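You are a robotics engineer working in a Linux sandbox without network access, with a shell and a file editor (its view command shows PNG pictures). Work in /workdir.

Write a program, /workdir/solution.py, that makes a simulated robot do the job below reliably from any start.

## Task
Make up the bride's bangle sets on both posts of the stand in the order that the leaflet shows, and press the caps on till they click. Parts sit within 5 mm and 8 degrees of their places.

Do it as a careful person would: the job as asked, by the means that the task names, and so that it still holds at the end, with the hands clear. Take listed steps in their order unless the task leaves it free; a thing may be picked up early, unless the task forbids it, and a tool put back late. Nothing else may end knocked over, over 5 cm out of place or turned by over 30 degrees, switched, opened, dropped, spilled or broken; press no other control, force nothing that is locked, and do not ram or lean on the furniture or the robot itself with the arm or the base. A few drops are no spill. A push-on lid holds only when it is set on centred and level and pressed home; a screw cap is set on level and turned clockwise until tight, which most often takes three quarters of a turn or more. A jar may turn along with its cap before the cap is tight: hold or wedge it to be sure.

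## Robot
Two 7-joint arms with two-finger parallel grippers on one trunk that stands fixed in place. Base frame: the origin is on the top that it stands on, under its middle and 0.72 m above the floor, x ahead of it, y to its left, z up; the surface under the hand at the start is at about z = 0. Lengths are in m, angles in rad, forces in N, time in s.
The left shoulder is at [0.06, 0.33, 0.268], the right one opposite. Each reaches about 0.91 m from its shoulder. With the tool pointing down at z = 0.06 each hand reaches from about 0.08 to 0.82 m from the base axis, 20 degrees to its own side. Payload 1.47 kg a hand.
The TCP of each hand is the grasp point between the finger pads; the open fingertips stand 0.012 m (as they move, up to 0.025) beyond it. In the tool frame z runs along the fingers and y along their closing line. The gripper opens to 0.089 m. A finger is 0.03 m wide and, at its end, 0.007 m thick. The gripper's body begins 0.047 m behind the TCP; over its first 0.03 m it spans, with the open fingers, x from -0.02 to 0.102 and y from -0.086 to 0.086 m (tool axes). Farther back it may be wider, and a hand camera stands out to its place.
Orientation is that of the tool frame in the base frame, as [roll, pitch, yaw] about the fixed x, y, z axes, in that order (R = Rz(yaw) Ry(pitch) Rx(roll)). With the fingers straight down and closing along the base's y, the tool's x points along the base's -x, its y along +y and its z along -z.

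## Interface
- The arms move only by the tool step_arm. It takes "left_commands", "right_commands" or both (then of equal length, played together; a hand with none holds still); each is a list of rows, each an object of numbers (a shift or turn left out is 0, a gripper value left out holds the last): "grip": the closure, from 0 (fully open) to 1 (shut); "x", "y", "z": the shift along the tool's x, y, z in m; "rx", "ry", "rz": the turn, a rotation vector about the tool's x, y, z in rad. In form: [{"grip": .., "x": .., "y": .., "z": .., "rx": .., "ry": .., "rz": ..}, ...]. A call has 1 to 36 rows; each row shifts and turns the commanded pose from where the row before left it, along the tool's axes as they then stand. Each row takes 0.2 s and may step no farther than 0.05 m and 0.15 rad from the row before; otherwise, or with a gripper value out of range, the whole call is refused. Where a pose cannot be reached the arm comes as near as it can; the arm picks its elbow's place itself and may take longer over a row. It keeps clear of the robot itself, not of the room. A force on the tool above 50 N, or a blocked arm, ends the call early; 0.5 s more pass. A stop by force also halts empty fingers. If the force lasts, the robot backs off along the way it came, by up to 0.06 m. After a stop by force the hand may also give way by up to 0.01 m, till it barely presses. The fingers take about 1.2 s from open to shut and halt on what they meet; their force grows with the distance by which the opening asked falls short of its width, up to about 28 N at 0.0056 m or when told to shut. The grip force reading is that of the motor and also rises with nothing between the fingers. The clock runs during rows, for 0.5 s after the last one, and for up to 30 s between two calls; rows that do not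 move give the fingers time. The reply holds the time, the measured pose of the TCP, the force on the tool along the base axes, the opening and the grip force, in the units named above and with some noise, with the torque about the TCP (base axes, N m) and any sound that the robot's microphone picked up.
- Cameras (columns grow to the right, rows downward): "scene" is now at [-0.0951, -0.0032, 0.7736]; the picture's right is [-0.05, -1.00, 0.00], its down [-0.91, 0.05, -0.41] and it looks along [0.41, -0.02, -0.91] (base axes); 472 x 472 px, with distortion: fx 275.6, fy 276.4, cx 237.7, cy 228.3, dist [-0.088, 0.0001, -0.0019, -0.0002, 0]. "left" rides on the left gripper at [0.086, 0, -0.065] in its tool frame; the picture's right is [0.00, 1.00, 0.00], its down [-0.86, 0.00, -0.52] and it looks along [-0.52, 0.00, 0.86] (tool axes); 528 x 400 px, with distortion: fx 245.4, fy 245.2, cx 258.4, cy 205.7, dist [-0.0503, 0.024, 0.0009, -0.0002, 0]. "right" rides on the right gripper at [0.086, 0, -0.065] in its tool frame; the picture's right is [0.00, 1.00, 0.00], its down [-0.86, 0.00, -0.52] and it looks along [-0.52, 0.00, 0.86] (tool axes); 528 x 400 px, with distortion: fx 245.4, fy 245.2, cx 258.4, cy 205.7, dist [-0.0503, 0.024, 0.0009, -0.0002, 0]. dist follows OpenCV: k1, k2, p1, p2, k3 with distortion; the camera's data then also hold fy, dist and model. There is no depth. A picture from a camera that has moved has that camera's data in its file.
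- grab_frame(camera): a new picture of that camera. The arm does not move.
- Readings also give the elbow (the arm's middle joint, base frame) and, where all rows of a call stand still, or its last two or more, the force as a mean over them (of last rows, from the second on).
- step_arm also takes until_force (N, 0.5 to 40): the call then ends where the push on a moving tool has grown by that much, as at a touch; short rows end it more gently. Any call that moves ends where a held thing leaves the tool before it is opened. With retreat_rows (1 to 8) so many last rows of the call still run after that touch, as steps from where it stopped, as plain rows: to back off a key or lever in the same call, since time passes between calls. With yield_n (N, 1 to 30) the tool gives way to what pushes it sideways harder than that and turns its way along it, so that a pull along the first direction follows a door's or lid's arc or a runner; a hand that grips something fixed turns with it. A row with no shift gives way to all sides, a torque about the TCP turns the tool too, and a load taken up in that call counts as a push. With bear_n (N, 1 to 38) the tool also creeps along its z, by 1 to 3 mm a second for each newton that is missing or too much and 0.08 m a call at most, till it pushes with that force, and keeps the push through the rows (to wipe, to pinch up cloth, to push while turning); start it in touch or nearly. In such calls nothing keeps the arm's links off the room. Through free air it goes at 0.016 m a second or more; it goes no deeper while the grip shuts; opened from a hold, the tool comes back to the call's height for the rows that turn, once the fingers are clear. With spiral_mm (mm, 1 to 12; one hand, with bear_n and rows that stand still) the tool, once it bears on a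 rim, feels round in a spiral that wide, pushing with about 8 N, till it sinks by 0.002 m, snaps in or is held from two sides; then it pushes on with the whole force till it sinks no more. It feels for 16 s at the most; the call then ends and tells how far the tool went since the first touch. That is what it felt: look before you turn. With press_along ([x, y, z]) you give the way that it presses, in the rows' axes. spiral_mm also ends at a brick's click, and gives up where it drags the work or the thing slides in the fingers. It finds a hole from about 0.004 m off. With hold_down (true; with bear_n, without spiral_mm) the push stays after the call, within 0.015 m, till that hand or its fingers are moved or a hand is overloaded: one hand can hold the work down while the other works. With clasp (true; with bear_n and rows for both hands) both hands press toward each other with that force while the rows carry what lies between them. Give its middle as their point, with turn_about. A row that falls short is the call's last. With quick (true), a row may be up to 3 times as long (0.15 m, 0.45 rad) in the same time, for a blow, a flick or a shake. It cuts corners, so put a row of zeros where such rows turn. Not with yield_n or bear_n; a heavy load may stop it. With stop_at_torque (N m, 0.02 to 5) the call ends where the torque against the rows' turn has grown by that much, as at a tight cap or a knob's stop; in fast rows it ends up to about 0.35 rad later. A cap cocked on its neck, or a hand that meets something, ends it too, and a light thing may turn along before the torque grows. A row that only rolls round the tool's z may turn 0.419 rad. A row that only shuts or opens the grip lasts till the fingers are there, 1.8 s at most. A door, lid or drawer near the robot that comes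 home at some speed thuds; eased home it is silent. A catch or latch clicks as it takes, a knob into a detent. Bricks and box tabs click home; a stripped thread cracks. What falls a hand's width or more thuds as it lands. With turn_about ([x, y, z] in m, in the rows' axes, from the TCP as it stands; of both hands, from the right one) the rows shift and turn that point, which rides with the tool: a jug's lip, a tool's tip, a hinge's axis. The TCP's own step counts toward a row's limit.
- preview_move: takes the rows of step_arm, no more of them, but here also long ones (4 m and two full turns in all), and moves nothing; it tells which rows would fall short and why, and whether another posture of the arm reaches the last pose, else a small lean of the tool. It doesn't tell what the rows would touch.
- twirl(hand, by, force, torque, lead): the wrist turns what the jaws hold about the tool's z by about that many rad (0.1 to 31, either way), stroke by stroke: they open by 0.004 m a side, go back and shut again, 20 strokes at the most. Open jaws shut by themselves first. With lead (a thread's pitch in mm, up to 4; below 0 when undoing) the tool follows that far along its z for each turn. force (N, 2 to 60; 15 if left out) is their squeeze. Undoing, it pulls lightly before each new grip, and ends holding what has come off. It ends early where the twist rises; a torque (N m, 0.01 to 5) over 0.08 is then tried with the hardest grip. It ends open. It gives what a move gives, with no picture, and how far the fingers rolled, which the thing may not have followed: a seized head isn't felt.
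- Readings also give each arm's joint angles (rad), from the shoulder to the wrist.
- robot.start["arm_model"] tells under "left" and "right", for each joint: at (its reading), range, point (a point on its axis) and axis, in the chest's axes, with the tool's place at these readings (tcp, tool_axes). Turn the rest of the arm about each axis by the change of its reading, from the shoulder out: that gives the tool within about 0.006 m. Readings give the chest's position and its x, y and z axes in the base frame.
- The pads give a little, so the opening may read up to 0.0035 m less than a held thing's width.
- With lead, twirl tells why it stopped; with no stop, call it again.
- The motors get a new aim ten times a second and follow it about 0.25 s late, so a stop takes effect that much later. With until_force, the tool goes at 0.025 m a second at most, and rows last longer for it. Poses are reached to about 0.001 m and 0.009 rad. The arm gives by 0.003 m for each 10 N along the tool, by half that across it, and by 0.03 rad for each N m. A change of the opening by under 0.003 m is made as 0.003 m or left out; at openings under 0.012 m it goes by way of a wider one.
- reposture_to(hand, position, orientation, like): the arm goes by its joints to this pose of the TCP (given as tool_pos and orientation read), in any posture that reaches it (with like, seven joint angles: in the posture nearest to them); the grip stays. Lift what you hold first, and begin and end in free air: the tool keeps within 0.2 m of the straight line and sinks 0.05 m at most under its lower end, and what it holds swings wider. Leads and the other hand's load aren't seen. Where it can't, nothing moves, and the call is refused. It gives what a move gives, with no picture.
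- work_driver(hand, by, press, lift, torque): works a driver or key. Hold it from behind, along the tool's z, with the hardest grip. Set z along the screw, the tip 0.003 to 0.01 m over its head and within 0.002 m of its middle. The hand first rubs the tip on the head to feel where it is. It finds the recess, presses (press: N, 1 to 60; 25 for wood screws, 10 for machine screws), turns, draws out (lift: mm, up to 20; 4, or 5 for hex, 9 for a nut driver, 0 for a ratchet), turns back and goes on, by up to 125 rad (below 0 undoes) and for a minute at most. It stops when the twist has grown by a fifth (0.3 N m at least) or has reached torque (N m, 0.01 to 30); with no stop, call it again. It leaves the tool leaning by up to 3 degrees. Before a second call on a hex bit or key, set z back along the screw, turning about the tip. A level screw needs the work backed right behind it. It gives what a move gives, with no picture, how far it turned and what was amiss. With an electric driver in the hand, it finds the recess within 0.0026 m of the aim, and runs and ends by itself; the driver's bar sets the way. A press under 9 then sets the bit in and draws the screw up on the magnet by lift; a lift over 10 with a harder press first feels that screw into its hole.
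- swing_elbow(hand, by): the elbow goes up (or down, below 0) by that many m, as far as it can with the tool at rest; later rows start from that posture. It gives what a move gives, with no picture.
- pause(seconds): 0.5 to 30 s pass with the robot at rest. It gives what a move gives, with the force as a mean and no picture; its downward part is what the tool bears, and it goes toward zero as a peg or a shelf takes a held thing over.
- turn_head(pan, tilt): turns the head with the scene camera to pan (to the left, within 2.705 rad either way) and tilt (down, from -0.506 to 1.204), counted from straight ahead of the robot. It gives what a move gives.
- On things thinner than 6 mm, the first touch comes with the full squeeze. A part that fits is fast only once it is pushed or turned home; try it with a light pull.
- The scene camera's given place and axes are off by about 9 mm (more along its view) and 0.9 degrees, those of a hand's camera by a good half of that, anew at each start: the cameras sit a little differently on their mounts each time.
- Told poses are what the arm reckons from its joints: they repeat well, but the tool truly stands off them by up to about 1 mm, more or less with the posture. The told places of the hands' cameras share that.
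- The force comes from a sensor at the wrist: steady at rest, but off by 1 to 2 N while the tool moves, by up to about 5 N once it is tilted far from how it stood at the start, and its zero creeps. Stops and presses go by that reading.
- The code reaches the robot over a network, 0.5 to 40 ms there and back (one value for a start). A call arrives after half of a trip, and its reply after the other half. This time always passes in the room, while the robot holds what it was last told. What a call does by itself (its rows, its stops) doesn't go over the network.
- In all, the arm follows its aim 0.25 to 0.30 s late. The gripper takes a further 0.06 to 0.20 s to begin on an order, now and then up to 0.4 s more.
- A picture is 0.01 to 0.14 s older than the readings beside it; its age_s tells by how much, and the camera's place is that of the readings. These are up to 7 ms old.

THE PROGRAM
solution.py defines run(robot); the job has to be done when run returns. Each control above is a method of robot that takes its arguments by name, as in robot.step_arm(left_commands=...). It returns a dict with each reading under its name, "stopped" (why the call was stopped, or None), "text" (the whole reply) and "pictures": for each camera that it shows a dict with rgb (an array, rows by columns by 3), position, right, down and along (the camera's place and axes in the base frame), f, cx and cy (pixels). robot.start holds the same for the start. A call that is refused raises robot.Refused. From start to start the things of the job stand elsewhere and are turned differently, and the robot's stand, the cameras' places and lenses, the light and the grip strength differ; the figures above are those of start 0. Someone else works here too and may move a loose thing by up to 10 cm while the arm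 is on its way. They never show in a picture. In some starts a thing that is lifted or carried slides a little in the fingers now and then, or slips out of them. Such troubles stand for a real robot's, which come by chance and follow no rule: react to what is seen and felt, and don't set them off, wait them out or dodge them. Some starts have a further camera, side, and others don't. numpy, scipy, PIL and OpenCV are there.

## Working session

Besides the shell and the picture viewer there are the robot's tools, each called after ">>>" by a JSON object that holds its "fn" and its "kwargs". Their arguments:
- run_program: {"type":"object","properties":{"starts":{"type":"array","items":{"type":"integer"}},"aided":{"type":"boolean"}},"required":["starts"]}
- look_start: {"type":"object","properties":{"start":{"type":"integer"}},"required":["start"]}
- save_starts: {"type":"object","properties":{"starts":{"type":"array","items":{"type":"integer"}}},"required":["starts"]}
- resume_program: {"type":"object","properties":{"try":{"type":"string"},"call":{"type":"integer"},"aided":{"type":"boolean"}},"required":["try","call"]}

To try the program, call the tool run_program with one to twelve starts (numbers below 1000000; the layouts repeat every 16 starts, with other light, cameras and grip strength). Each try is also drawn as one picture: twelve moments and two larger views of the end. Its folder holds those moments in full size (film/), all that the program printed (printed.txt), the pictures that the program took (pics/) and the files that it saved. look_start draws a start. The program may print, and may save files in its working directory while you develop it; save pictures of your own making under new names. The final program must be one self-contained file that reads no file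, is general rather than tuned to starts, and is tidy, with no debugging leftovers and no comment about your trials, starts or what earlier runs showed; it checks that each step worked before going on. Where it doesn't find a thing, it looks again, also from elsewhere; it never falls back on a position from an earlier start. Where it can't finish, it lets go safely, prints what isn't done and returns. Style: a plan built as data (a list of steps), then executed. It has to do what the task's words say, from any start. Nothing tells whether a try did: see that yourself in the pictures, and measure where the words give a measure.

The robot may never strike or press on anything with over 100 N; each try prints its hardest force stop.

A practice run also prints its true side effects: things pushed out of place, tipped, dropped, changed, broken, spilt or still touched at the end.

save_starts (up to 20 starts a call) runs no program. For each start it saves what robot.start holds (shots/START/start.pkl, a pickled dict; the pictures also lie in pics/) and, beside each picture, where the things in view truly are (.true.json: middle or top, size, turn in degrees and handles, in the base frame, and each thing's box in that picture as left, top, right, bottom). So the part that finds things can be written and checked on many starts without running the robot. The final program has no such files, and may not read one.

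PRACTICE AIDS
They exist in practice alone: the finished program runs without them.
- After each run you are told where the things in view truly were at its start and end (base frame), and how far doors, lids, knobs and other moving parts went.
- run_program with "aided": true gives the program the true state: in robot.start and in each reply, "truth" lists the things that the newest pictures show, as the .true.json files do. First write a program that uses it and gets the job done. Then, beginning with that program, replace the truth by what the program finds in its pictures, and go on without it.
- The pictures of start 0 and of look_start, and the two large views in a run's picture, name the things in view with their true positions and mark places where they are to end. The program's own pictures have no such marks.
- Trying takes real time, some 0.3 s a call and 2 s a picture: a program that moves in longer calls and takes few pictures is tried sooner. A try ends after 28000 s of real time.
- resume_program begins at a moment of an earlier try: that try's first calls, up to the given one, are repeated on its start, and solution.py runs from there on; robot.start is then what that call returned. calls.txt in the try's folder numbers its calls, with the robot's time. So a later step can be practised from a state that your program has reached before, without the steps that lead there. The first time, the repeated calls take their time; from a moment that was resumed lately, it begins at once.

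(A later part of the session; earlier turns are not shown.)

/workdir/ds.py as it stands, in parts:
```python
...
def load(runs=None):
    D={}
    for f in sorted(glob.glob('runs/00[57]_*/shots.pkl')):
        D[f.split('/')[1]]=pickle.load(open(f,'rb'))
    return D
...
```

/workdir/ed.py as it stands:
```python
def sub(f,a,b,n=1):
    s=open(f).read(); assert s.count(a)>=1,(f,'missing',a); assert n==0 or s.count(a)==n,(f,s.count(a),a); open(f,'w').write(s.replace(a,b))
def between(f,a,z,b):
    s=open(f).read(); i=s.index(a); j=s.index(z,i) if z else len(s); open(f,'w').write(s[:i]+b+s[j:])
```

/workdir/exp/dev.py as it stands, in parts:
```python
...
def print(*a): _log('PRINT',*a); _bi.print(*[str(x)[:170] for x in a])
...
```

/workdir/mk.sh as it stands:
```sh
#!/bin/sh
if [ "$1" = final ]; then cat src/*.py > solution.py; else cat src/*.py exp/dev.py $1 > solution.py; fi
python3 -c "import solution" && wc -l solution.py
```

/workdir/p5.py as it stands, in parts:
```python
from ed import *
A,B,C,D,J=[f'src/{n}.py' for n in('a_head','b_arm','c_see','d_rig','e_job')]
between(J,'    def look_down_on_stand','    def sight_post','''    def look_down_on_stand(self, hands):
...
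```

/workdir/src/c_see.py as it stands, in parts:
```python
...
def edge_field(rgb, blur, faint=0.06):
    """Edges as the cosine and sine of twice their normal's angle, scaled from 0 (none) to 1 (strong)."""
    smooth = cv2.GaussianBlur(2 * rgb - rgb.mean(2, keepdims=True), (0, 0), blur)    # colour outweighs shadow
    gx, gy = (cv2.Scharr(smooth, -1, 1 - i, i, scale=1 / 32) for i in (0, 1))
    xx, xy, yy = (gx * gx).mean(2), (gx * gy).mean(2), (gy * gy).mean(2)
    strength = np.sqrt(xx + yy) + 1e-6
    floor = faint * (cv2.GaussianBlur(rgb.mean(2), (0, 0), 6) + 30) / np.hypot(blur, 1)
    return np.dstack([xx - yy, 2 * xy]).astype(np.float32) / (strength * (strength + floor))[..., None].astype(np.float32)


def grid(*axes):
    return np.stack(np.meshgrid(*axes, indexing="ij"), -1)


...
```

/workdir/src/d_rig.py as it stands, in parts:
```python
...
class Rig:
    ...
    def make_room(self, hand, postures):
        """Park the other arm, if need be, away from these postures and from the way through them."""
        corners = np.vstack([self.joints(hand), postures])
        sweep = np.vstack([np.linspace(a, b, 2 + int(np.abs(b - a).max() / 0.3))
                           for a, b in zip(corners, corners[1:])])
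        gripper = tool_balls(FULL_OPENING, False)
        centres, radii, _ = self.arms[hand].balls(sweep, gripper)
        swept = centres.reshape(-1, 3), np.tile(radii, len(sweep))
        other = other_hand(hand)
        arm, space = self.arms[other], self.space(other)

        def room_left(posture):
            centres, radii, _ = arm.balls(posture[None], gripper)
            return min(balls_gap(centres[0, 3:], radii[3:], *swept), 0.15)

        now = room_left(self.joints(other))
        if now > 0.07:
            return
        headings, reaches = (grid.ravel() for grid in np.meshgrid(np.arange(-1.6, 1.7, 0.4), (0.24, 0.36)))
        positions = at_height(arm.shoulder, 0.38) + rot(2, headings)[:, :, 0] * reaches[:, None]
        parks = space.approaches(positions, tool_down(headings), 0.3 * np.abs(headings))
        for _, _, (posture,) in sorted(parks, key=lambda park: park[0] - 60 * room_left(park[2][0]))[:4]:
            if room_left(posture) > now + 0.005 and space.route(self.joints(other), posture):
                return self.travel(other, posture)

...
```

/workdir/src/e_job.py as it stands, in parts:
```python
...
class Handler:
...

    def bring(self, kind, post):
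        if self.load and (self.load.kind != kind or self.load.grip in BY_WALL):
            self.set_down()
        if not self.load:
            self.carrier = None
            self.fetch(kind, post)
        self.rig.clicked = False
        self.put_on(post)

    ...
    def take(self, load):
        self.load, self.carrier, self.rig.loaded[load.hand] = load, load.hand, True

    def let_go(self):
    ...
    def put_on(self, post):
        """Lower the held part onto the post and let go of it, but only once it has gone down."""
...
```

```bash
cd /workdir && cat > p6.py <<'E'
from ed import *
A,B,C,D,J=[f'src/{n}.py' for n in('a_head','b_arm','c_see','d_rig','e_job')]
sub(C,'np.dstack([xx - yy, 2 * xy]).astype(np.float32) / (strength * (strength + floor))[..., None].astype(np.float32)','(np.dstack([xx - yy, 2 * xy]) / (strength * (strength + floor))[..., None]).astype(np.float32)')
sub(J,'''        self.rig.clicked = False
        self.put_on(post)''','''        self.put_on(post)''')
sub(J,'''        self.load, self.carrier, self.rig.loaded[load.hand] = load, load.hand, True
''','''        self.load, self.carrier = load, load.hand
        self.rig.loaded[load.hand], self.rig.clicked = True, False
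''')
sub(J,'''    def bring(self, kind, post):
''','''    def bring(self, kind, post):
        """Put a part of this kind on the post: the one in the hand, if that will do."""
''')
sub(D,'headings, reaches = (grid.ravel() for grid in np.meshgrid(np.arange(-1.6, 1.7, 0.4), (0.24, 0.36)))','headings, reaches = grid(np.arange(-1.6, 1.7, 0.4), (0.24, 0.36)).reshape(-1, 2).T')
E
python3 p6.py; ./mk.sh final; cat > t28.py <<'E'
import re,glob,sys,numpy as np
H=[.016,.012,.012,.012,.012,.016]; tops=np.minimum(.02+np.cumsum(H),.097); E=[[] for _ in H]
for f in glob.glob(f'runs/{sys.argv[1]}_start*/log.txt'):
    L=[float(l.split()[3]) for l in open(f) if 'stack_height' in l]
    if len(L)==12:
        for i,v in enumerate(L): E[i//2].append(round((v-tops[i//2])*1e3))
print([(min(e),max(e)) for e in E])
E
python3 t28.py 018
```

```text
1583 solution.py
[(-1, 30), (0, 3), (-1, 2), (-4, 2), (1, 3), (0, 0)]
```

>>> {"fn": "run_program", "kwargs": {"starts": [1201,2403,3605,4814,6007,7209,8415,9611,10802,12010,13212,14406]}}

```text
start 1201: the program ran to its end; ended at 458 s after 342 calls; force stops 0; side effects: none; picture: runs/021_start1201/film.png
truly, at the start (base frame, m): kara bangle middle [0.172, 0.175, 0.008], turned 142.0 degrees; kara bangle middle [0.247, -0.182, 0.008], turned -58.0 degrees; lac bangle middle [0.521, -0.233, 0.006], turned 7.0 degrees; lac bangle middle [0.311, 0.293, 0.006], turned 108.0 degrees; lac bangle middle [0.413, -0.076, 0.006], turned 118.0 degrees; lac bangle middle [0.334, 0.452, 0.006], turned -20.0 degrees; pearl bangle middle [0.316, -0.386, 0.006], turned 167.0 degrees; pearl bangle middle [0.423, 0.153, 0.006], turned 168.0 degrees; lac bangle middle [0.214, -0.33, 0.006], turned -32.0 degrees; lac bangle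 middle [0.005, 0.216, 0.006], turned -90.0 degrees; kara bangle middle [0.409, 0.304, 0.008], turned -78.0 degrees; kara bangle middle [0.102, -0.076, 0.008], turned 47.0 degrees; post cap middle [0.416, 0.023, 0.013], turned 107.0 degrees; post cap middle [0.367, -0.181, 0.013], turned 150.0 degrees; leaflet middle [0.6, 0.073, 0.133], turned -85.0 degrees; bridal bangle stand middle [0.275, -0.015, 0.057], turned -90.0 degrees
truly, at the end (base frame, m): kara bangle middle [0.274, 0.041, 0.028], turned 155.0 degrees; kara bangle middle [0.274, -0.075, 0.028], turned -27.0 degrees; lac bangle middle [0.275, -0.075, 0.078], turned 100.0 degrees; lac bangle middle [0.275, 0.043, 0.042], turned 78.0 degrees; lac bangle middle [0.275, -0.073, 0.054], turned 119.0 degrees; lac bangle middle [0.273, 0.041, 0.054], turned -50.0 degrees; pearl bangle middle [0.275, 0.041, 0.066], turned -133.0 degrees; pearl bangle middle [0.274, -0.074, 0.066], turned 169.0 degrees; lac bangle middle [0.275, -0.074, 0.042], turned -61.0 degrees; lac bangle middle [0.273, 0.044, 0.078], turned 0.0 degrees; kara bangle middle [0.274, 0.042, 0.092], turned -152.0 degrees; kara bangle middle [0.274, -0.073, 0.092], turned 61.0 degrees; post cap middle [0.274, 0.042, 0.116], turned 78.0 degrees; post cap middle [0.275, -0.074, 0.116], turned 166.0 degrees; bridal bangle stand middle [0.274, -0.016, 0.057], turned -90.0 degrees; leaflet middle [0.6, 0.073, 0.133], turned -85.0 degrees
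The leaflet shows, from the bottom up: gold, red, green, pearl, red, gold
Both bangle sets are made up.

start 2403: the program ran to its end; ended at 457 s after 344 calls; force stops 0; side effects: none; picture: runs/021_start2403/film.png
truly, at the start (base frame, m): kara bangle middle [0.015, 0.181, 0.008], turned -51.0 degrees; lac bangle middle [0.434, -0.215, 0.006], turned 95.0 degrees; lac bangle middle [0.443, 0.337, 0.006], turned 86.0 degrees; lac bangle middle [0.331, -0.382, 0.006], turned -89.0 degrees; lac bangle middle [0.218, 0.291, 0.006], turned -111.0 degrees; pearl bangle middle [0.11, -0.202, 0.006], turned -5.0 degrees; pearl bangle middle [0.404, 0.104, 0.006], turned 176.0 degrees; lac bangle middle [0.314, -0.184, 0.006], turned -121.0 degrees; lac bangle middle [0.232, 0.172, 0.006], turned 26.0 degrees; kara bangle middle [0.553, 0.261, 0.008], turned -45.0 degrees; kara bangle middle [0.212, -0.194, 0.008], turned 2.0 degrees; post cap middle [0.342, 0.211, 0.013], turned 90.0 degrees; post cap middle [0.135, 0.031, 0.013], turned -118.0 degrees; leaflet middle [0.616, -0.028, 0.133], turned -90.0 degrees; candle middle [0.445, 0.545, 0.039], turned -180.0 degrees; candle middle [0.385, 0.545, 0.039], turned -180.0 degrees
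truly, at the end (base frame, m): kara bangle middle [0.274, 0.043, 0.028], turned 25.0 degrees; kara bangle middle [0.275, -0.073, 0.092], turned 82.0 degrees; lac bangle middle [0.274, -0.072, 0.078], turned 113.0 degrees; lac bangle middle [0.275, 0.043, 0.078], turned 41.0 degrees; lac bangle middle [0.275, -0.072, 0.054], turned -30.0 degrees; lac bangle middle [0.275, 0.043, 0.054], turned -65.0 degrees; pearl bangle middle [0.274, -0.073, 0.066], turned -79.0 degrees; pearl bangle middle [0.275, 0.043, 0.066], turned 177.0 degrees; lac bangle middle [0.274, -0.074, 0.042], turned -45.0 degrees; lac bangle middle [0.275, 0.044, 0.042], turned 23.0 degrees; kara bangle middle [0.275, 0.043, 0.092], turned -150.0 degrees; kara bangle middle [0.275, -0.073, 0.028], turned 43.0 degrees; post cap middle [0.275, 0.043, 0.116], turned 30.0 degrees; post cap middle [0.275, -0.073, 0.116], turned -118.0 degrees; bridal bangle stand middle [0.275, -0.015, 0.057], turned -90.0 degrees; leaflet middle [0.616, -0.028, 0.133], turned -90.0 degrees
The leaflet shows, from the bottom up: gold, red, green, pearl, red, gold
Both bangle sets are made up.

start 3605: the program ran to its end; ended at 450 s after 344 calls; force stops 0; side effects: none; picture: runs/021_start3605/film.png
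truly, at the start (base frame, m): kara bangle middle [0.1, 0.097, 0.008], turned 82.0 degrees; kara bangle middle [0.453, -0.092, 0.008], turned 118.0 degrees; lac bangle middle [0.299, -0.414, 0.006], turned -165.0 degrees; lac bangle middle [0.33, 0.209, 0.006], turned -52.0 degrees; lac bangle middle [0.454, -0.37, 0.006], turned 102.0 degrees; lac bangle middle [0.449, 0.203, 0.006], turned -21.0 degrees; pearl bangle middle [0.299, -0.303, 0.006], turned 165.0 degrees; pearl bangle middle [0.361, 0.069, 0.006], turned 40.0 degrees; lac bangle middle [0.176, -0.194, 0.006], turned -3.0 degrees; lac bangle middle [0.171, 0.265, 0.006], turned -155.0 degrees; kara bangle middle [0.223, 0.068, 0.008], turned -17.0 degrees; kara bangle middle [0.255, -0.571, 0.008], turned -80.0 degrees; post cap middle [0.109, -0.092, 0.013], turned 179.0 degrees; post cap middle [0.188, -0.422, 0.013], turned -127.0 degrees; bridal bangle stand middle [0.275, -0.115, 0.057], turned -90.0 degrees; leaflet middle [0.613, -0.111, 0.133], turned -90.0 degrees
truly, at the end (base frame, m): kara bangle middle [0.274, -0.173, 0.092], turned 7.0 degrees; kara bangle middle [0.275, -0.174, 0.028], turned 78.0 degrees; lac bangle middle [0.275, -0.173, 0.078], turned -90.0 degrees; lac bangle middle [0.276, -0.056, 0.042], turned -83.0 degrees; lac bangle middle [0.276, -0.172, 0.054], turned 146.0 degrees; lac bangle middle [0.276, -0.057, 0.054], turned -36.0 degrees; pearl bangle middle [0.275, -0.174, 0.066], turned 165.0 degrees; pearl bangle middle [0.276, -0.057, 0.066], turned 25.0 degrees; lac bangle middle [0.275, -0.172, 0.042], turned -61.0 degrees; lac bangle middle [0.276, -0.057, 0.078], turned -110.0 degrees; kara bangle middle [0.274, -0.057, 0.028], turned -48.0 degrees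; kara bangle middle [0.275, -0.058, 0.092], turned 9.0 degrees; post cap middle [0.275, -0.173, 0.116], turned 178.0 degrees; post cap middle [0.275, -0.057, 0.116], turned -52.0 degrees; bridal bangle stand middle [0.275, -0.115, 0.057], turned -90.0 degrees; leaflet middle [0.613, -0.111, 0.133], turned -90.0 degrees
The leaflet shows, from the bottom up: gold, red, green, pearl, red, gold
Both bangle sets are made up.

start 4814: the program ran to its end; ended at 462 s after 351 calls; force stops 0; side effects: none; picture: runs/021_start4814/film.png
truly, at the start (base frame, m): kara bangle middle [0.094, 0.499, 0.008], turned -178.0 degrees; kara bangle middle [0.231, -0.283, 0.008], turned -28.0 degrees; lac bangle middle [0.471, -0.182, 0.006], turned -161.0 degrees; lac bangle middle [0.148, 0.203, 0.006], turned 111.0 degrees; lac bangle middle [0.425, -0.303, 0.006], turned 173.0 degrees; lac bangle middle [0.388, 0.364, 0.006], turned -175.0 degrees; pearl bangle middle [0.131, 0.114, 0.006], turned 179.0 degrees; pearl bangle middle [0.184, 0.345, 0.006], turned -170.0 degrees; lac bangle middle [0.418, -0.017, 0.006], turned 139.0 degrees; lac bangle middle [0.226, 0.44, 0.006], turned -94.0 degrees; kara bangle middle [0.402, 0.181, 0.008], turned -111.0 degrees; post cap middle [0.1, 0.005, 0.013], turned -29.0 degrees; leaflet middle [0.614, 0.1, 0.133], turned -85.0 degrees; bridal bangle stand middle [0.275, 0.085, 0.057], turned -90.0 degrees; candle middle [0.385, 0.645, 0.039], turned 180.0 degrees; candle middle [0.445, 0.645, 0.039], turned 180.0 degrees
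truly, at the end (base frame, m): kara bangle middle [0.276, 0.143, 0.092], turned 122.0 degrees; kara bangle middle [0.275, 0.027, 0.092], turned -42.0 degrees; lac bangle middle [0.276, 0.027, 0.078], turned -131.0 degrees; lac bangle middle [0.276, 0.142, 0.042], turned 156.0 degrees; lac bangle middle [0.275, 0.143, 0.054], turned -141.0 degrees; lac bangle middle [0.276, 0.027, 0.054], turned 126.0 degrees; pearl bangle middle [0.275, 0.027, 0.066], turned -136.0 degrees; pearl bangle middle [0.274, 0.142, 0.066], turned -125.0 degrees; lac bangle middle [0.275, 0.027, 0.042], turned 155.0 degrees; lac bangle middle [0.276, 0.143, 0.078], turned -154.0 degrees; kara bangle middle [0.275, 0.026, 0.028], turned -98.0 degrees; kara bangle middle [0.275, 0.144, 0.028], turned -52.0 degrees; post cap middle [0.275, 0.027, 0.116], turned 31.0 degrees; post cap middle [0.275, 0.143, 0.116], turned 63.0 degrees; bridal bangle stand middle [0.275, 0.085, 0.057], turned -90.0 degrees; leaflet middle [0.614, 0.1, 0.133], turned -85.0 degrees
The leaflet shows, from the bottom up: gold, red, green, pearl, red, gold
Both bangle sets are made up.

start 6007: the program ran to its end; ended at 417 s after 320 calls; force stops 0; side effects: none; picture: runs/021_start6007/film.png
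truly, at the start (base frame, m): kara bangle middle [0.13, -0.632, 0.008], turned -48.0 degrees; kara bangle middle [0.265, -0.862, 0.008], turned -53.0 degrees; lac bangle middle [0.213, -0.983, 0.006], turned -49.0 degrees; lac bangle middle [0.206, -0.278, 0.006], turned -48.0 degrees; lac bangle middle [0.436, -0.84, 0.006], turned 55.0 degrees; lac bangle middle [0.275, -0.391, 0.006], turned 107.0 degrees; pearl bangle middle [0.409, -0.658, 0.006], turned -48.0 degrees; pearl bangle middle [0.447, -0.337, 0.006], turned -3.0 degrees; lac bangle middle [0.484, -0.991, 0.006], turned 134.0 degrees; lac bangle middle [0.318, -0.142, 0.006], turned 175.0 degrees; kara bangle middle [0.386, -0.486, 0.008], turned -168.0 degrees; kara bangle middle [0.043, -0.951, 0.008], turned -160.0 degrees; post cap middle [0.499, -0.246, 0.013], turned -50.0 degrees; post cap middle [0.134, -0.807, 0.013], turned 172.0 degrees; candle middle [0.445, 0.005, 0.039], turned 180.0 degrees; candle middle [0.445, -0.055, 0.039], turned 180.0 degrees
truly, at the end (base frame, m): kara bangle middle [0.273, -0.674, 0.028], turned 11.0 degrees; kara bangle middle [0.274, -0.673, 0.092], turned -8.0 degrees; lac bangle middle [0.275, -0.674, 0.042], turned -4.0 degrees; lac bangle middle [0.274, -0.557, 0.042], turned -121.0 degrees; lac bangle middle [0.275, -0.675, 0.054], turned 129.0 degrees; lac bangle middle [0.274, -0.558, 0.054], turned 33.0 degrees; pearl bangle middle [0.274, -0.673, 0.066], turned -34.0 degrees; pearl bangle middle [0.275, -0.558, 0.066], turned -76.0 degrees; lac bangle middle [0.274, -0.673, 0.078], turned -122.0 degrees; lac bangle middle [0.275, -0.558, 0.078], turned 175.0 degrees; kara bangle middle [0.275, -0.558, 0.028], turned 145.0 degrees; kara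 bangle middle [0.274, -0.558, 0.092], turned -115.0 degrees; post cap middle [0.275, -0.557, 0.116], turned -110.0 degrees; post cap middle [0.275, -0.673, 0.116], turned -145.0 degrees; bridal bangle stand middle [0.275, -0.615, 0.057], turned -90.0 degrees; leaflet middle [0.613, -0.607, 0.133], turned -94.0 degrees
The leaflet shows, from the bottom up: gold, red, green, pearl, red, gold
Both bangle sets are made up.

start 7209: the program ran to its end; ended at 405 s after 317 calls; force stops 0; side effects: none; picture: runs/021_start7209/film.png
truly, at the start (base frame, m): kara bangle middle [0.229, -0.317, 0.008], turned -50.0 degrees; kara bangle middle [0.171, -0.577, 0.008], turned 97.0 degrees; lac bangle middle [0.109, -0.846, 0.006], turned 32.0 degrees; lac bangle middle [0.34, -0.113, 0.006], turned 24.0 degrees; lac bangle middle [0.251, -0.678, 0.006], turned 168.0 degrees; lac bangle middle [0.106, -0.225, 0.006], turned 48.0 degrees; pearl bangle middle [0.06, -0.629, 0.006], turned 133.0 degrees; pearl bangle middle [0.355, -0.212, 0.006], turned 159.0 degrees; lac bangle middle [0.264, -0.956, 0.006], turned 166.0 degrees; lac bangle middle [0.141, -0.07, 0.006], turned 96.0 degrees; kara bangle middle [0.385, -0.402, 0.008], turned -80.0 degrees; kara bangle middle [0.409, -0.644, 0.008], turned -56.0 degrees; post cap middle [0.155, -0.457, 0.013], turned -42.0 degrees; post cap middle [0.341, -0.773, 0.013], turned 101.0 degrees; candle middle [0.385, 0.045, 0.039], turned 180.0 degrees; candle middle [0.445, 0.045, 0.039], turned 180.0 degrees
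truly, at the end (base frame, m): kara bangle middle [0.275, -0.458, 0.092], turned -95.0 degrees; kara bangle middle [0.276, -0.573, 0.028], turned -172.0 degrees; lac bangle middle [0.274, -0.574, 0.042], turned 63.0 degrees; lac bangle middle [0.276, -0.458, 0.042], turned -50.0 degrees; lac bangle middle [0.274, -0.574, 0.054], turned -164.0 degrees; lac bangle middle [0.276, -0.458, 0.054], turned 2.0 degrees; pearl bangle middle [0.274, -0.575, 0.066], turned -166.0 degrees; pearl bangle middle [0.276, -0.458, 0.066], turned 84.0 degrees; lac bangle middle [0.275, -0.574, 0.078], turned 180.0 degrees; lac bangle middle [0.275, -0.457, 0.078], turned 84.0 degrees; kara bangle middle [0.274, -0.457, 0.028], turned -106.0 degrees; kara bangle middle [0.274, -0.574, 0.092], turned -57.0 degrees; post cap middle [0.275, -0.573, 0.116], turned 168.0 degrees; post cap middle [0.275, -0.457, 0.116], turned 176.0 degrees; bridal bangle stand middle [0.275, -0.515, 0.057], turned -90.0 degrees; leaflet middle [0.613, -0.578, 0.133], turned -93.0 degrees
The leaflet shows, from the bottom up: gold, red, green, pearl, red, gold
Both bangle sets are made up.

start 8415: the program ran to its end; ended at 414 s after 323 calls; force stops 0; side effects: none; picture: runs/021_start8415/film.png
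truly, at the start (base frame, m): kara bangle middle [0.282, -0.28, 0.008], turned 143.0 degrees; kara bangle middle [0.232, -0.756, 0.008], turned -108.0 degrees; lac bangle middle [0.388, -0.552, 0.006], turned -172.0 degrees; lac bangle middle [0.319, -0.159, 0.006], turned -141.0 degrees; lac bangle middle [0.373, -0.441, 0.006], turned -67.0 degrees; lac bangle middle [0.055, -0.105, 0.006], turned 135.0 degrees; pearl bangle middle [0.353, -0.674, 0.006], turned 160.0 degrees; pearl bangle middle [0.219, -0.136, 0.006], turned -87.0 degrees; lac bangle middle [0.122, -0.828, 0.006], turned -92.0 degrees; lac bangle middle [0.232, 0.005, 0.006], turned -74.0 degrees; kara bangle middle [0.04, -0.44, 0.008], turned 80.0 degrees; kara bangle middle [0.417, -0.843, 0.008], turned -161.0 degrees; post cap middle [0.067, -0.214, 0.013], turned 116.0 degrees; post cap middle [0.101, -0.612, 0.013], turned -8.0 degrees; candle middle [0.395, 0.095, 0.039], turned -180.0 degrees; candle middle [0.335, 0.095, 0.039], turned -180.0 degrees
truly, at the end (base frame, m): kara bangle middle [0.227, -0.407, 0.028], turned 81.0 degrees; kara bangle middle [0.224, -0.524, 0.092], turned -33.0 degrees; lac bangle middle [0.225, -0.523, 0.042], turned -112.0 degrees; lac bangle middle [0.226, -0.408, 0.042], turned -170.0 degrees; lac bangle middle [0.224, -0.522, 0.054], turned -67.0 degrees; lac bangle middle [0.225, -0.407, 0.054], turned 150.0 degrees; pearl bangle middle [0.224, -0.522, 0.066], turned 175.0 degrees; pearl bangle middle [0.226, -0.407, 0.066], turned -147.0 degrees; lac bangle middle [0.225, -0.522, 0.078], turned -38.0 degrees; lac bangle middle [0.225, -0.406, 0.078], turned -29.0 degrees; kara bangle middle [0.226, -0.523, 0.028], turned 122.0 degrees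; kara bangle middle [0.225, -0.406, 0.092], turned 154.0 degrees; post cap middle [0.225, -0.407, 0.116], turned 26.0 degrees; post cap middle [0.225, -0.523, 0.116], turned -8.0 degrees; bridal bangle stand middle [0.225, -0.465, 0.057], turned -90.0 degrees; leaflet middle [0.56, -0.399, 0.133], turned -95.0 degrees
The leaflet shows, from the bottom up: gold, red, green, pearl, red, gold
Both bangle sets are made up.

start 9611: the program ran to its end; ended at 481 s after 358 calls; force stops 0; side effects: none; picture: runs/021_start9611/film.png
truly, at the start (base frame, m): kara bangle middle [0.076, 0.159, 0.008], turned 95.0 degrees; kara bangle middle [0.55, -0.195, 0.008], turned 126.0 degrees; lac bangle middle [0.164, -0.033, 0.006], turned 27.0 degrees; lac bangle middle [0.425, 0.482, 0.006], turned -176.0 degrees; lac bangle middle [0.233, -0.352, 0.006], turned 31.0 degrees; lac bangle middle [0.204, 0.267, 0.006], turned 141.0 degrees; pearl bangle middle [0.018, -0.105, 0.006], turned -30.0 degrees; pearl bangle middle [0.392, 0.091, 0.006], turned -115.0 degrees; lac bangle middle [0.321, -0.212, 0.006], turned -85.0 degrees; kara bangle middle [0.397, 0.381, 0.008], turned -23.0 degrees; kara bangle middle [0.172, 0.085, 0.008], turned -103.0 degrees; post cap middle [0.411, 0.215, 0.013], turned 86.0 degrees; post cap middle [0.309, -0.088, 0.013], turned -82.0 degrees; leaflet middle [0.616, 0.131, 0.133], turned -93.0 degrees; candle middle [0.385, 0.645, 0.039], turned 180.0 degrees; bridal bangle stand middle [0.275, 0.085, 0.057], turned -90.0 degrees
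truly, at the end (base frame, m): kara bangle middle [0.276, 0.142, 0.028], turned 165.0 degrees; kara bangle middle [0.275, 0.027, 0.092], turned -159.0 degrees; lac bangle middle [0.275, 0.025, 0.042], turned 29.0 degrees; lac bangle middle [0.274, 0.027, 0.078], turned 124.0 degrees; lac bangle middle [0.275, 0.142, 0.054], turned -30.0 degrees; lac bangle middle [0.276, 0.026, 0.054], turned 157.0 degrees; pearl bangle middle [0.274, 0.143, 0.066], turned -180.0 degrees; pearl bangle middle [0.275, 0.027, 0.066], turned -109.0 degrees; lac bangle middle [0.274, 0.142, 0.042], turned -70.0 degrees; lac bangle middle [0.276, 0.144, 0.078], turned -1.0 degrees; kara bangle middle [0.275, 0.142, 0.092], turned -99.0 degrees; kara bangle middle [0.275, 0.027, 0.028], turned -61.0 degrees; post cap middle [0.275, 0.143, 0.116], turned 41.0 degrees; post cap middle [0.275, 0.027, 0.116], turned -68.0 degrees; bridal bangle stand middle [0.275, 0.085, 0.057], turned -90.0 degrees; leaflet middle [0.616, 0.131, 0.133], turned -93.0 degrees
The leaflet shows, from the bottom up: gold, red, green, pearl, red, gold
thread bangle 4 onto the left post: no clear route for the left arm
Both bangle sets are made up.

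start 10802: the program ran to its end; ended at 443 s after 339 calls; force stops 0; side effects: none; picture: runs/021_start10802/film.png
truly, at the start (base frame, m): kara bangle middle [0.247, 0.255, 0.008], turned -152.0 degrees; kara bangle middle [0.405, -0.006, 0.008], turned -113.0 degrees; lac bangle middle [0.341, -0.373, 0.006], turned 68.0 degrees; lac bangle middle [0.137, -0.002, 0.006], turned 118.0 degrees; lac bangle middle [0.238, 0.405, 0.006], turned 133.0 degrees; pearl bangle middle [0.14, -0.129, 0.006], turned 131.0 degrees; pearl bangle middle [0.429, 0.102, 0.006], turned 28.0 degrees; lac bangle middle [0.211, -0.324, 0.006], turned -64.0 degrees; lac bangle middle [0.049, 0.108, 0.006], turned -99.0 degrees; kara bangle middle [0.428, 0.206, 0.008], turned -156.0 degrees; kara bangle middle [0.331, -0.27, 0.008], turned 162.0 degrees; post cap middle [0.287, 0.152, 0.013], turned 170.0 degrees; post cap middle [0.414, -0.169, 0.013], turned 152.0 degrees; leaflet middle [0.612, -0.01, 0.133], turned -91.0 degrees; bridal bangle stand middle [0.275, -0.015, 0.057], turned -90.0 degrees; candle middle [0.385, 0.545, 0.039], turned -180.0 degrees
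truly, at the end (base frame, m): kara bangle middle [0.275, 0.043, 0.028], turned -152.0 degrees; kara bangle middle [0.275, -0.073, 0.028], turned -120.0 degrees; lac bangle middle [0.276, 0.043, 0.078], turned 144.0 degrees; lac bangle middle [0.275, -0.074, 0.042], turned 134.0 degrees; lac bangle middle [0.275, -0.072, 0.054], turned 111.0 degrees; lac bangle middle [0.275, 0.044, 0.054], turned 104.0 degrees; pearl bangle middle [0.276, -0.073, 0.066], turned 116.0 degrees; pearl bangle middle [0.276, 0.042, 0.066], turned 29.0 degrees; lac bangle middle [0.275, -0.073, 0.078], turned -110.0 degrees; lac bangle middle [0.274, 0.044, 0.042], turned 35.0 degrees; kara bangle middle [0.275, 0.043, 0.092], turned 159.0 degrees; kara bangle middle [0.275, -0.074, 0.092], turned -153.0 degrees; post cap middle [0.275, 0.043, 0.116], turned 95.0 degrees; post cap middle [0.275, -0.073, 0.116], turned -163.0 degrees; bridal bangle stand middle [0.275, -0.015, 0.057], turned -90.0 degrees; leaflet middle [0.612, -0.01, 0.133], turned -91.0 degrees
The leaflet shows, from the bottom up: gold, red, green, pearl, red, gold
Both bangle sets are made up.

start 12010: the program ran to its end; ended at 524 s after 387 calls; force stops 0; side effects: none; picture: runs/021_start12010/film.png
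truly, at the start (base frame, m): kara bangle middle [0.05, 0.134, 0.008], turned 80.0 degrees; lac bangle middle [0.292, -0.132, 0.006], turned -115.0 degrees; lac bangle middle [0.323, 0.351, 0.006], turned -62.0 degrees; lac bangle middle [0.27, -0.36, 0.006], turned 117.0 degrees; lac bangle middle [0.443, 0.49, 0.006], turned 50.0 degrees; pearl bangle middle [0.415, -0.11, 0.006], turned 128.0 degrees; pearl bangle middle [0.388, 0.234, 0.006], turned 46.0 degrees; lac bangle middle [0.402, -0.01, 0.006], turned 166.0 degrees; lac bangle middle [0.079, 0.497, 0.006], turned -112.0 degrees; kara bangle middle [0.393, 0.096, 0.008], turned 137.0 degrees; kara bangle middle [0.296, -0.229, 0.008], turned -70.0 degrees; post cap middle [0.152, 0.06, 0.013], turned 102.0 degrees; post cap middle [0.056, -0.203, 0.013], turned 44.0 degrees; bridal bangle stand middle [0.275, 0.085, 0.057], turned -90.0 degrees; leaflet middle [0.631, 0.036, 0.133], turned -90.0 degrees; candle middle [0.385, 0.645, 0.039], turned 180.0 degrees
truly, at the end (base frame, m): kara bangle middle [0.276, 0.143, 0.028], turned -144.0 degrees; kara bangle middle [0.275, 0.027, 0.092], turned 44.0 degrees; lac bangle middle [0.275, 0.027, 0.078], turned -115.0 degrees; lac bangle middle [0.275, 0.143, 0.042], turned -107.0 degrees; lac bangle middle [0.276, 0.028, 0.054], turned 179.0 degrees; lac bangle middle [0.275, 0.143, 0.054], turned -25.0 degrees; pearl bangle middle [0.275, 0.027, 0.066], turned 143.0 degrees; pearl bangle middle [0.275, 0.143, 0.066], turned 30.0 degrees; lac bangle middle [0.275, 0.027, 0.042], turned -179.0 degrees; lac bangle middle [0.275, 0.144, 0.078], turned 174.0 degrees; kara bangle middle [0.275, 0.026, 0.028], turned -178.0 degrees; kara bangle middle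 [0.274, 0.143, 0.092], turned -55.0 degrees; post cap middle [0.275, 0.143, 0.116], turned 72.0 degrees; post cap middle [0.275, 0.027, 0.116], turned 45.0 degrees; bridal bangle stand middle [0.275, 0.085, 0.057], turned -90.0 degrees; leaflet middle [0.631, 0.036, 0.133], turned -90.0 degrees
The leaflet shows, from the bottom up: gold, red, green, pearl, red, gold
press a cap onto the right post: the cap part is not in the fingers
Both bangle sets are made up.

start 13212: the program ran to its end; ended at 445 s after 340 calls; force stops 0; side effects: none; picture: runs/021_start13212/film.png
truly, at the start (base frame, m): kara bangle middle [0.018, 0.196, 0.008], turned 144.0 degrees; kara bangle middle [0.252, -0.282, 0.008], turned -158.0 degrees; lac bangle middle [0.385, -0.274, 0.006], turned -156.0 degrees; lac bangle middle [0.401, -0.127, 0.006], turned 146.0 degrees; lac bangle middle [0.427, -0.395, 0.006], turned 174.0 degrees; lac bangle middle [0.367, 0.24, 0.006], turned 142.0 degrees; pearl bangle middle [0.192, -0.531, 0.006], turned -6.0 degrees; lac bangle middle [0.059, -0.439, 0.006], turned 151.0 degrees; lac bangle middle [0.161, 0.093, 0.006], turned 89.0 degrees; kara bangle middle [0.254, 0.162, 0.008], turned -91.0 degrees; kara bangle middle [0.223, -0.393, 0.008], turned -108.0 degrees; post cap middle [0.395, 0.144, 0.013], turned 12.0 degrees; post cap middle [0.405, -0.532, 0.013], turned 3.0 degrees; leaflet middle [0.6, -0.122, 0.133], turned -90.0 degrees; bridal bangle stand middle [0.275, -0.115, 0.057], turned -90.0 degrees
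truly, at the end (base frame, m): kara bangle middle [0.275, -0.057, 0.092], turned -142.0 degrees; kara bangle middle [0.274, -0.173, 0.028], turned -129.0 degrees; lac bangle middle [0.274, -0.173, 0.078], turned -96.0 degrees; lac bangle middle [0.274, -0.173, 0.042], turned 146.0 degrees; lac bangle middle [0.275, -0.172, 0.054], turned -126.0 degrees; lac bangle middle [0.275, -0.057, 0.054], turned 126.0 degrees; pearl bangle middle [0.274, -0.056, 0.066], turned 69.0 degrees; pearl bangle middle [0.276, -0.172, 0.066], turned 47.0 degrees; lac bangle middle [0.274, -0.058, 0.078], turned -74.0 degrees; lac bangle middle [0.275, -0.058, 0.042], turned 60.0 degrees; kara bangle middle [0.274, -0.057, 0.028], turned -119.0 degrees; kara bangle middle [0.274, -0.173, 0.092], turned -63.0 degrees; post cap middle [0.275, -0.173, 0.116], turned 27.0 degrees; post cap middle [0.275, -0.057, 0.116], turned 78.0 degrees; bridal bangle stand middle [0.275, -0.115, 0.057], turned -90.0 degrees; leaflet middle [0.6, -0.122, 0.133], turned -90.0 degrees
The leaflet shows, from the bottom up: gold, red, green, pearl, red, gold
Both bangle sets are made up.

start 14406: the program ran to its end; ended at 458 s after 345 calls; force stops 0; side effects: none; picture: runs/021_start14406/film.png
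truly, at the start (base frame, m): kara bangle middle [0.235, 0.268, 0.008], turned 20.0 degrees; kara bangle middle [0.243, -0.301, 0.008], turned -14.0 degrees; lac bangle middle [0.428, -0.396, 0.006], turned -5.0 degrees; lac bangle middle [0.236, 0.172, 0.006], turned 68.0 degrees; lac bangle middle [0.344, -0.549, 0.006], turned -98.0 degrees; lac bangle middle [0.37, 0.212, 0.006], turned 156.0 degrees; pearl bangle middle [0.28, -0.397, 0.006], turned 49.0 degrees; pearl bangle middle [0.454, 0.092, 0.006], turned 93.0 degrees; lac bangle middle [0.095, -0.436, 0.006], turned 36.0 degrees; lac bangle middle [0.272, 0.057, 0.006], turned 51.0 degrees; kara bangle middle [0.127, 0.084, 0.008], turned 41.0 degrees; kara bangle middle [0.144, -0.138, 0.008], turned 57.0 degrees; post cap middle [0.418, -0.183, 0.013], turned 115.0 degrees; post cap middle [0.445, -0.282, 0.013], turned 64.0 degrees; bridal bangle stand middle [0.275, -0.115, 0.057], turned -90.0 degrees; leaflet middle [0.62, -0.148, 0.133], turned -90.0 degrees
truly, at the end (base frame, m): kara bangle middle [0.275, -0.057, 0.092], turned 34.0 degrees; kara bangle middle [0.275, -0.172, 0.028], turned 12.0 degrees; lac bangle middle [0.275, -0.173, 0.078], turned 10.0 degrees; lac bangle middle [0.275, -0.057, 0.042], turned 36.0 degrees; lac bangle middle [0.276, -0.172, 0.054], turned -20.0 degrees; lac bangle middle [0.275, -0.057, 0.054], turned 141.0 degrees; pearl bangle middle [0.275, -0.173, 0.066], turned 63.0 degrees; pearl bangle middle [0.275, -0.057, 0.066], turned 108.0 degrees; lac bangle middle [0.276, -0.058, 0.078], turned 141.0 degrees; lac bangle middle [0.275, -0.174, 0.042], turned 7.0 degrees; kara bangle middle [0.276, -0.173, 0.092], turned -33.0 degrees; kara bangle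 middle [0.275, -0.058, 0.028], turned 31.0 degrees; post cap middle [0.275, -0.173, 0.116], turned 101.0 degrees; post cap middle [0.275, -0.057, 0.116], turned 138.0 degrees; bridal bangle stand middle [0.275, -0.115, 0.057], turned -90.0 degrees; leaflet middle [0.62, -0.148, 0.133], turned -90.0 degrees
The leaflet shows, from the bottom up: gold, red, green, pearl, red, gold
Both bangle sets are made up.
```

```bash
cd /workdir && cp solution.py /tmp/sol_now.py && ./mk.sh final && cmp solution.py /tmp/sol_now.py && echo same && cat ends.py && python3 ends.py 021 && ls; ls runs 2>/dev/null | tail -20
```

```text
1583 solution.py
same
import sys,glob,cv2,json,numpy as np
from ds import *
lib(globals())
ims=[]
for d in sorted(glob.glob(f'runs/{sys.argv[1]}_start*'),key=num):
    F=sorted(glob.glob(d+'/pics/*.png'),key=lambda f:int(f.split('/')[-1].split('_')[0])); im=cv2.imread(F[-1])[60:330,90:440].copy()
    cv2.putText(im,str(num(d)),(4,16),0,.6,(0,0,0),2); ims.append(im)
sheet(ims,4,'v/s.jpg')
col.pkl
col.py
col2.py
det.pkl
ds.py
ed.py
ends.py
exp
held.py
lay.py
mk.sh
mont.py
mounts.pkl
p1.py
p2.py
p3.py
p4.py
p5.py
p6.py
pics
plan_test.py
runs
sheet.py
shots
solution.py
src
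src_014b
start0
stats.py
t1.py
t10.py
t11.py
t12.py
t2.py
t20.py
t21.py
t22.py
t23.py
t24.py
t25.py
t26.py
t27.py
t28.py
t3.py
t4.py
t5.py
t6.py
t7.py
t8.py
t9.py
u1.py
u10.py
u11.py
u12.py
u2.py
u3.py
u4.py
u5.py
u6.py
u7.py
u8.py
u9.py
v
018_start122
018_start123
018_start124
018_start125
018_start127
019_start3
019_start7
020_start7
021_start10802
021_start1201
021_start12010
021_start13212
021_start14406
021_start2403
021_start3605
021_start4814
021_start6007
021_start7209
021_start8415
021_start9611
```

View /workdir/v/s.jpg

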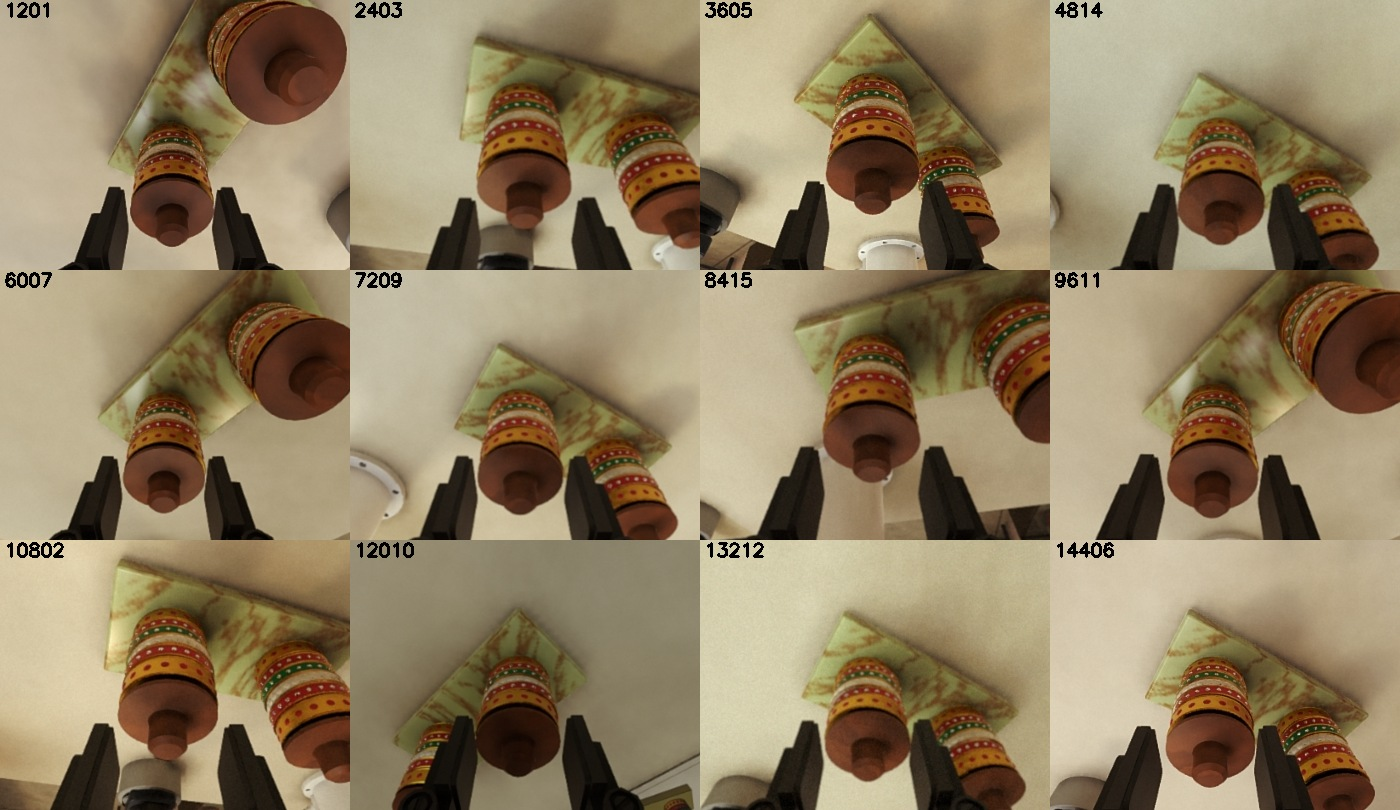

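```bash
cd /workdir && ls runs/021_start12010 runs/021_start12010/pics | head -100; cat runs/021_start12010/printed.txt; grep -n -i -E "thud|left the|leav|slip|stopped" runs/021_start12010/calls.txt | head
```

```text
runs/021_start12010:
calls.txt
film
film.png
pics
printed.txt
solution.py

runs/021_start12010/pics:
000_left.json
000_left.png
000_right.json
000_right.png
000_scene.json
000_scene.png
000_side.json
000_side.png
001_left.json
001_left.png
002_right.json
002_right.png
005_right.json
005_right.png
009_right.json
009_right.png
012_right.json
012_right.png
016_right.json
016_right.png
020_right.json
020_right.png
023_right.json
023_right.png
028_left.json
028_left.png
032_left.json
032_left.png
035_left.json
035_left.png
039_left.json
039_left.png
042_left.json
042_left.png
047_right.json
047_right.png
051_right.json
051_right.png
054_right.json
054_right.png
058_left.json
058_left.png
061_right.json
061_right.png
065_left.json
065_left.png
069_left.json
069_left.png
075_right.json
075_right.png
084_right.json
084_right.png
093_right.json
093_right.png
106_left.json
106_left.png
115_left.json
115_left.png
124_left.json
124_left.png
130_right.json
130_right.png
138_right.json
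138_right.png
148_right.json
148_right.png
152_left.json
152_left.png
161_left.json
161_left.png
170_left.json
170_left.png
174_right.json
174_right.png
183_right.json
183_right.png
192_right.json
192_right.png
197_left.json
197_left.png
206_left.json
206_left.png
214_left.json
214_left.png
219_right.json
219_right.png
227_right.json
227_right.png
236_right.json
236_right.png
242_right.json
The leaflet shows, from the bottom up: gold, red, green, pearl, red, gold
press a cap onto the right post: the cap part is not in the fingers
Both bangle sets are made up.
```

```bash
cd /workdir && ls runs/021_start12010/pics | grep png | tail -14; tail -75 runs/021_start12010/calls.txt | cut -c1-220; grep -h leaflet runs/021_*/printed.txt | sort | uniq -c
```

```text
357_left.png
361_right.png
365_left.png
370_right.png
374_right.png
381_right.png
393_right.png
396_left.png
399_right.png
402_left.png
405_left.png
411_right.png
419_right.png
431_right.png
313 410.6 s reposture_to
314 412.5 s reposture_to
315 414.0 s step_arm
316 414.0 s grab_frame
317 416.0 s reposture_to
318 418.2 s reposture_to
319 419.0 s step_arm
320 419.0 s grab_frame
321 421.4 s reposture_to
322 423.2 s reposture_to
323 423.9 s step_arm
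324 423.9 s grab_frame
325 440.9 s reposture_to
326 442.9 s reposture_to
327 443.7 s step_arm
328 443.7 s grab_frame
329 445.2 s step_arm
330 446.9 s reposture_to
331 447.6 s step_arm
332 447.6 s grab_frame
333 449.2 s step_arm
334 451.6 s step_arm
335 453.2 s step_arm
336 454.7 s step_arm
337 457.2 s reposture_to
338 458.7 s step_arm
339 458.8 s grab_frame
340 460.2 s step_arm
341 461.1 s step_arm
342 462.9 s step_arm
343 465.4 s step_arm
344 467.9 s step_arm
345 469.7 s step_arm
346 470.4 s step_arm
347 471.1 s step_arm
348 472.2 s reposture_to
349 472.9 s step_arm
350 472.9 s grab_frame
351 475.8 s reposture_to
352 477.3 s step_arm
353 477.3 s grab_frame
354 479.7 s reposture_to
355 480.4 s step_arm
356 480.4 s grab_frame
357 483.6 s reposture_to
358 485.1 s step_arm
359 485.1 s grab_frame
360 488.5 s reposture_to
361 489.2 s step_arm
362 489.2 s grab_frame
363 491.0 s step_arm
364 493.2 s reposture_to
365 495.6 s reposture_to
366 496.3 s step_arm
367 496.3 s grab_frame
368 497.9 s step_arm
369 500.0 s step_arm
370 501.6 s step_arm
371 503.1 s step_arm
372 505.1 s reposture_to
373 506.9 s reposture_to
374 508.4 s step_arm
375 508.4 s grab_frame
376 509.8 s step_arm
377 510.7 s step_arm
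378 512.6 s step_arm
379 515.2 s step_arm
380 517.7 s step_arm
381 519.7 s step_arm
382 520.4 s step_arm
383 521.1 s step_arm
384 522.4 s reposture_to
385 523.1 s step_arm
386 523.1 s grab_frame
387 524.4 s step_arm
     12 The leaflet shows, from the bottom up: gold, red, green, pearl, red, gold
```

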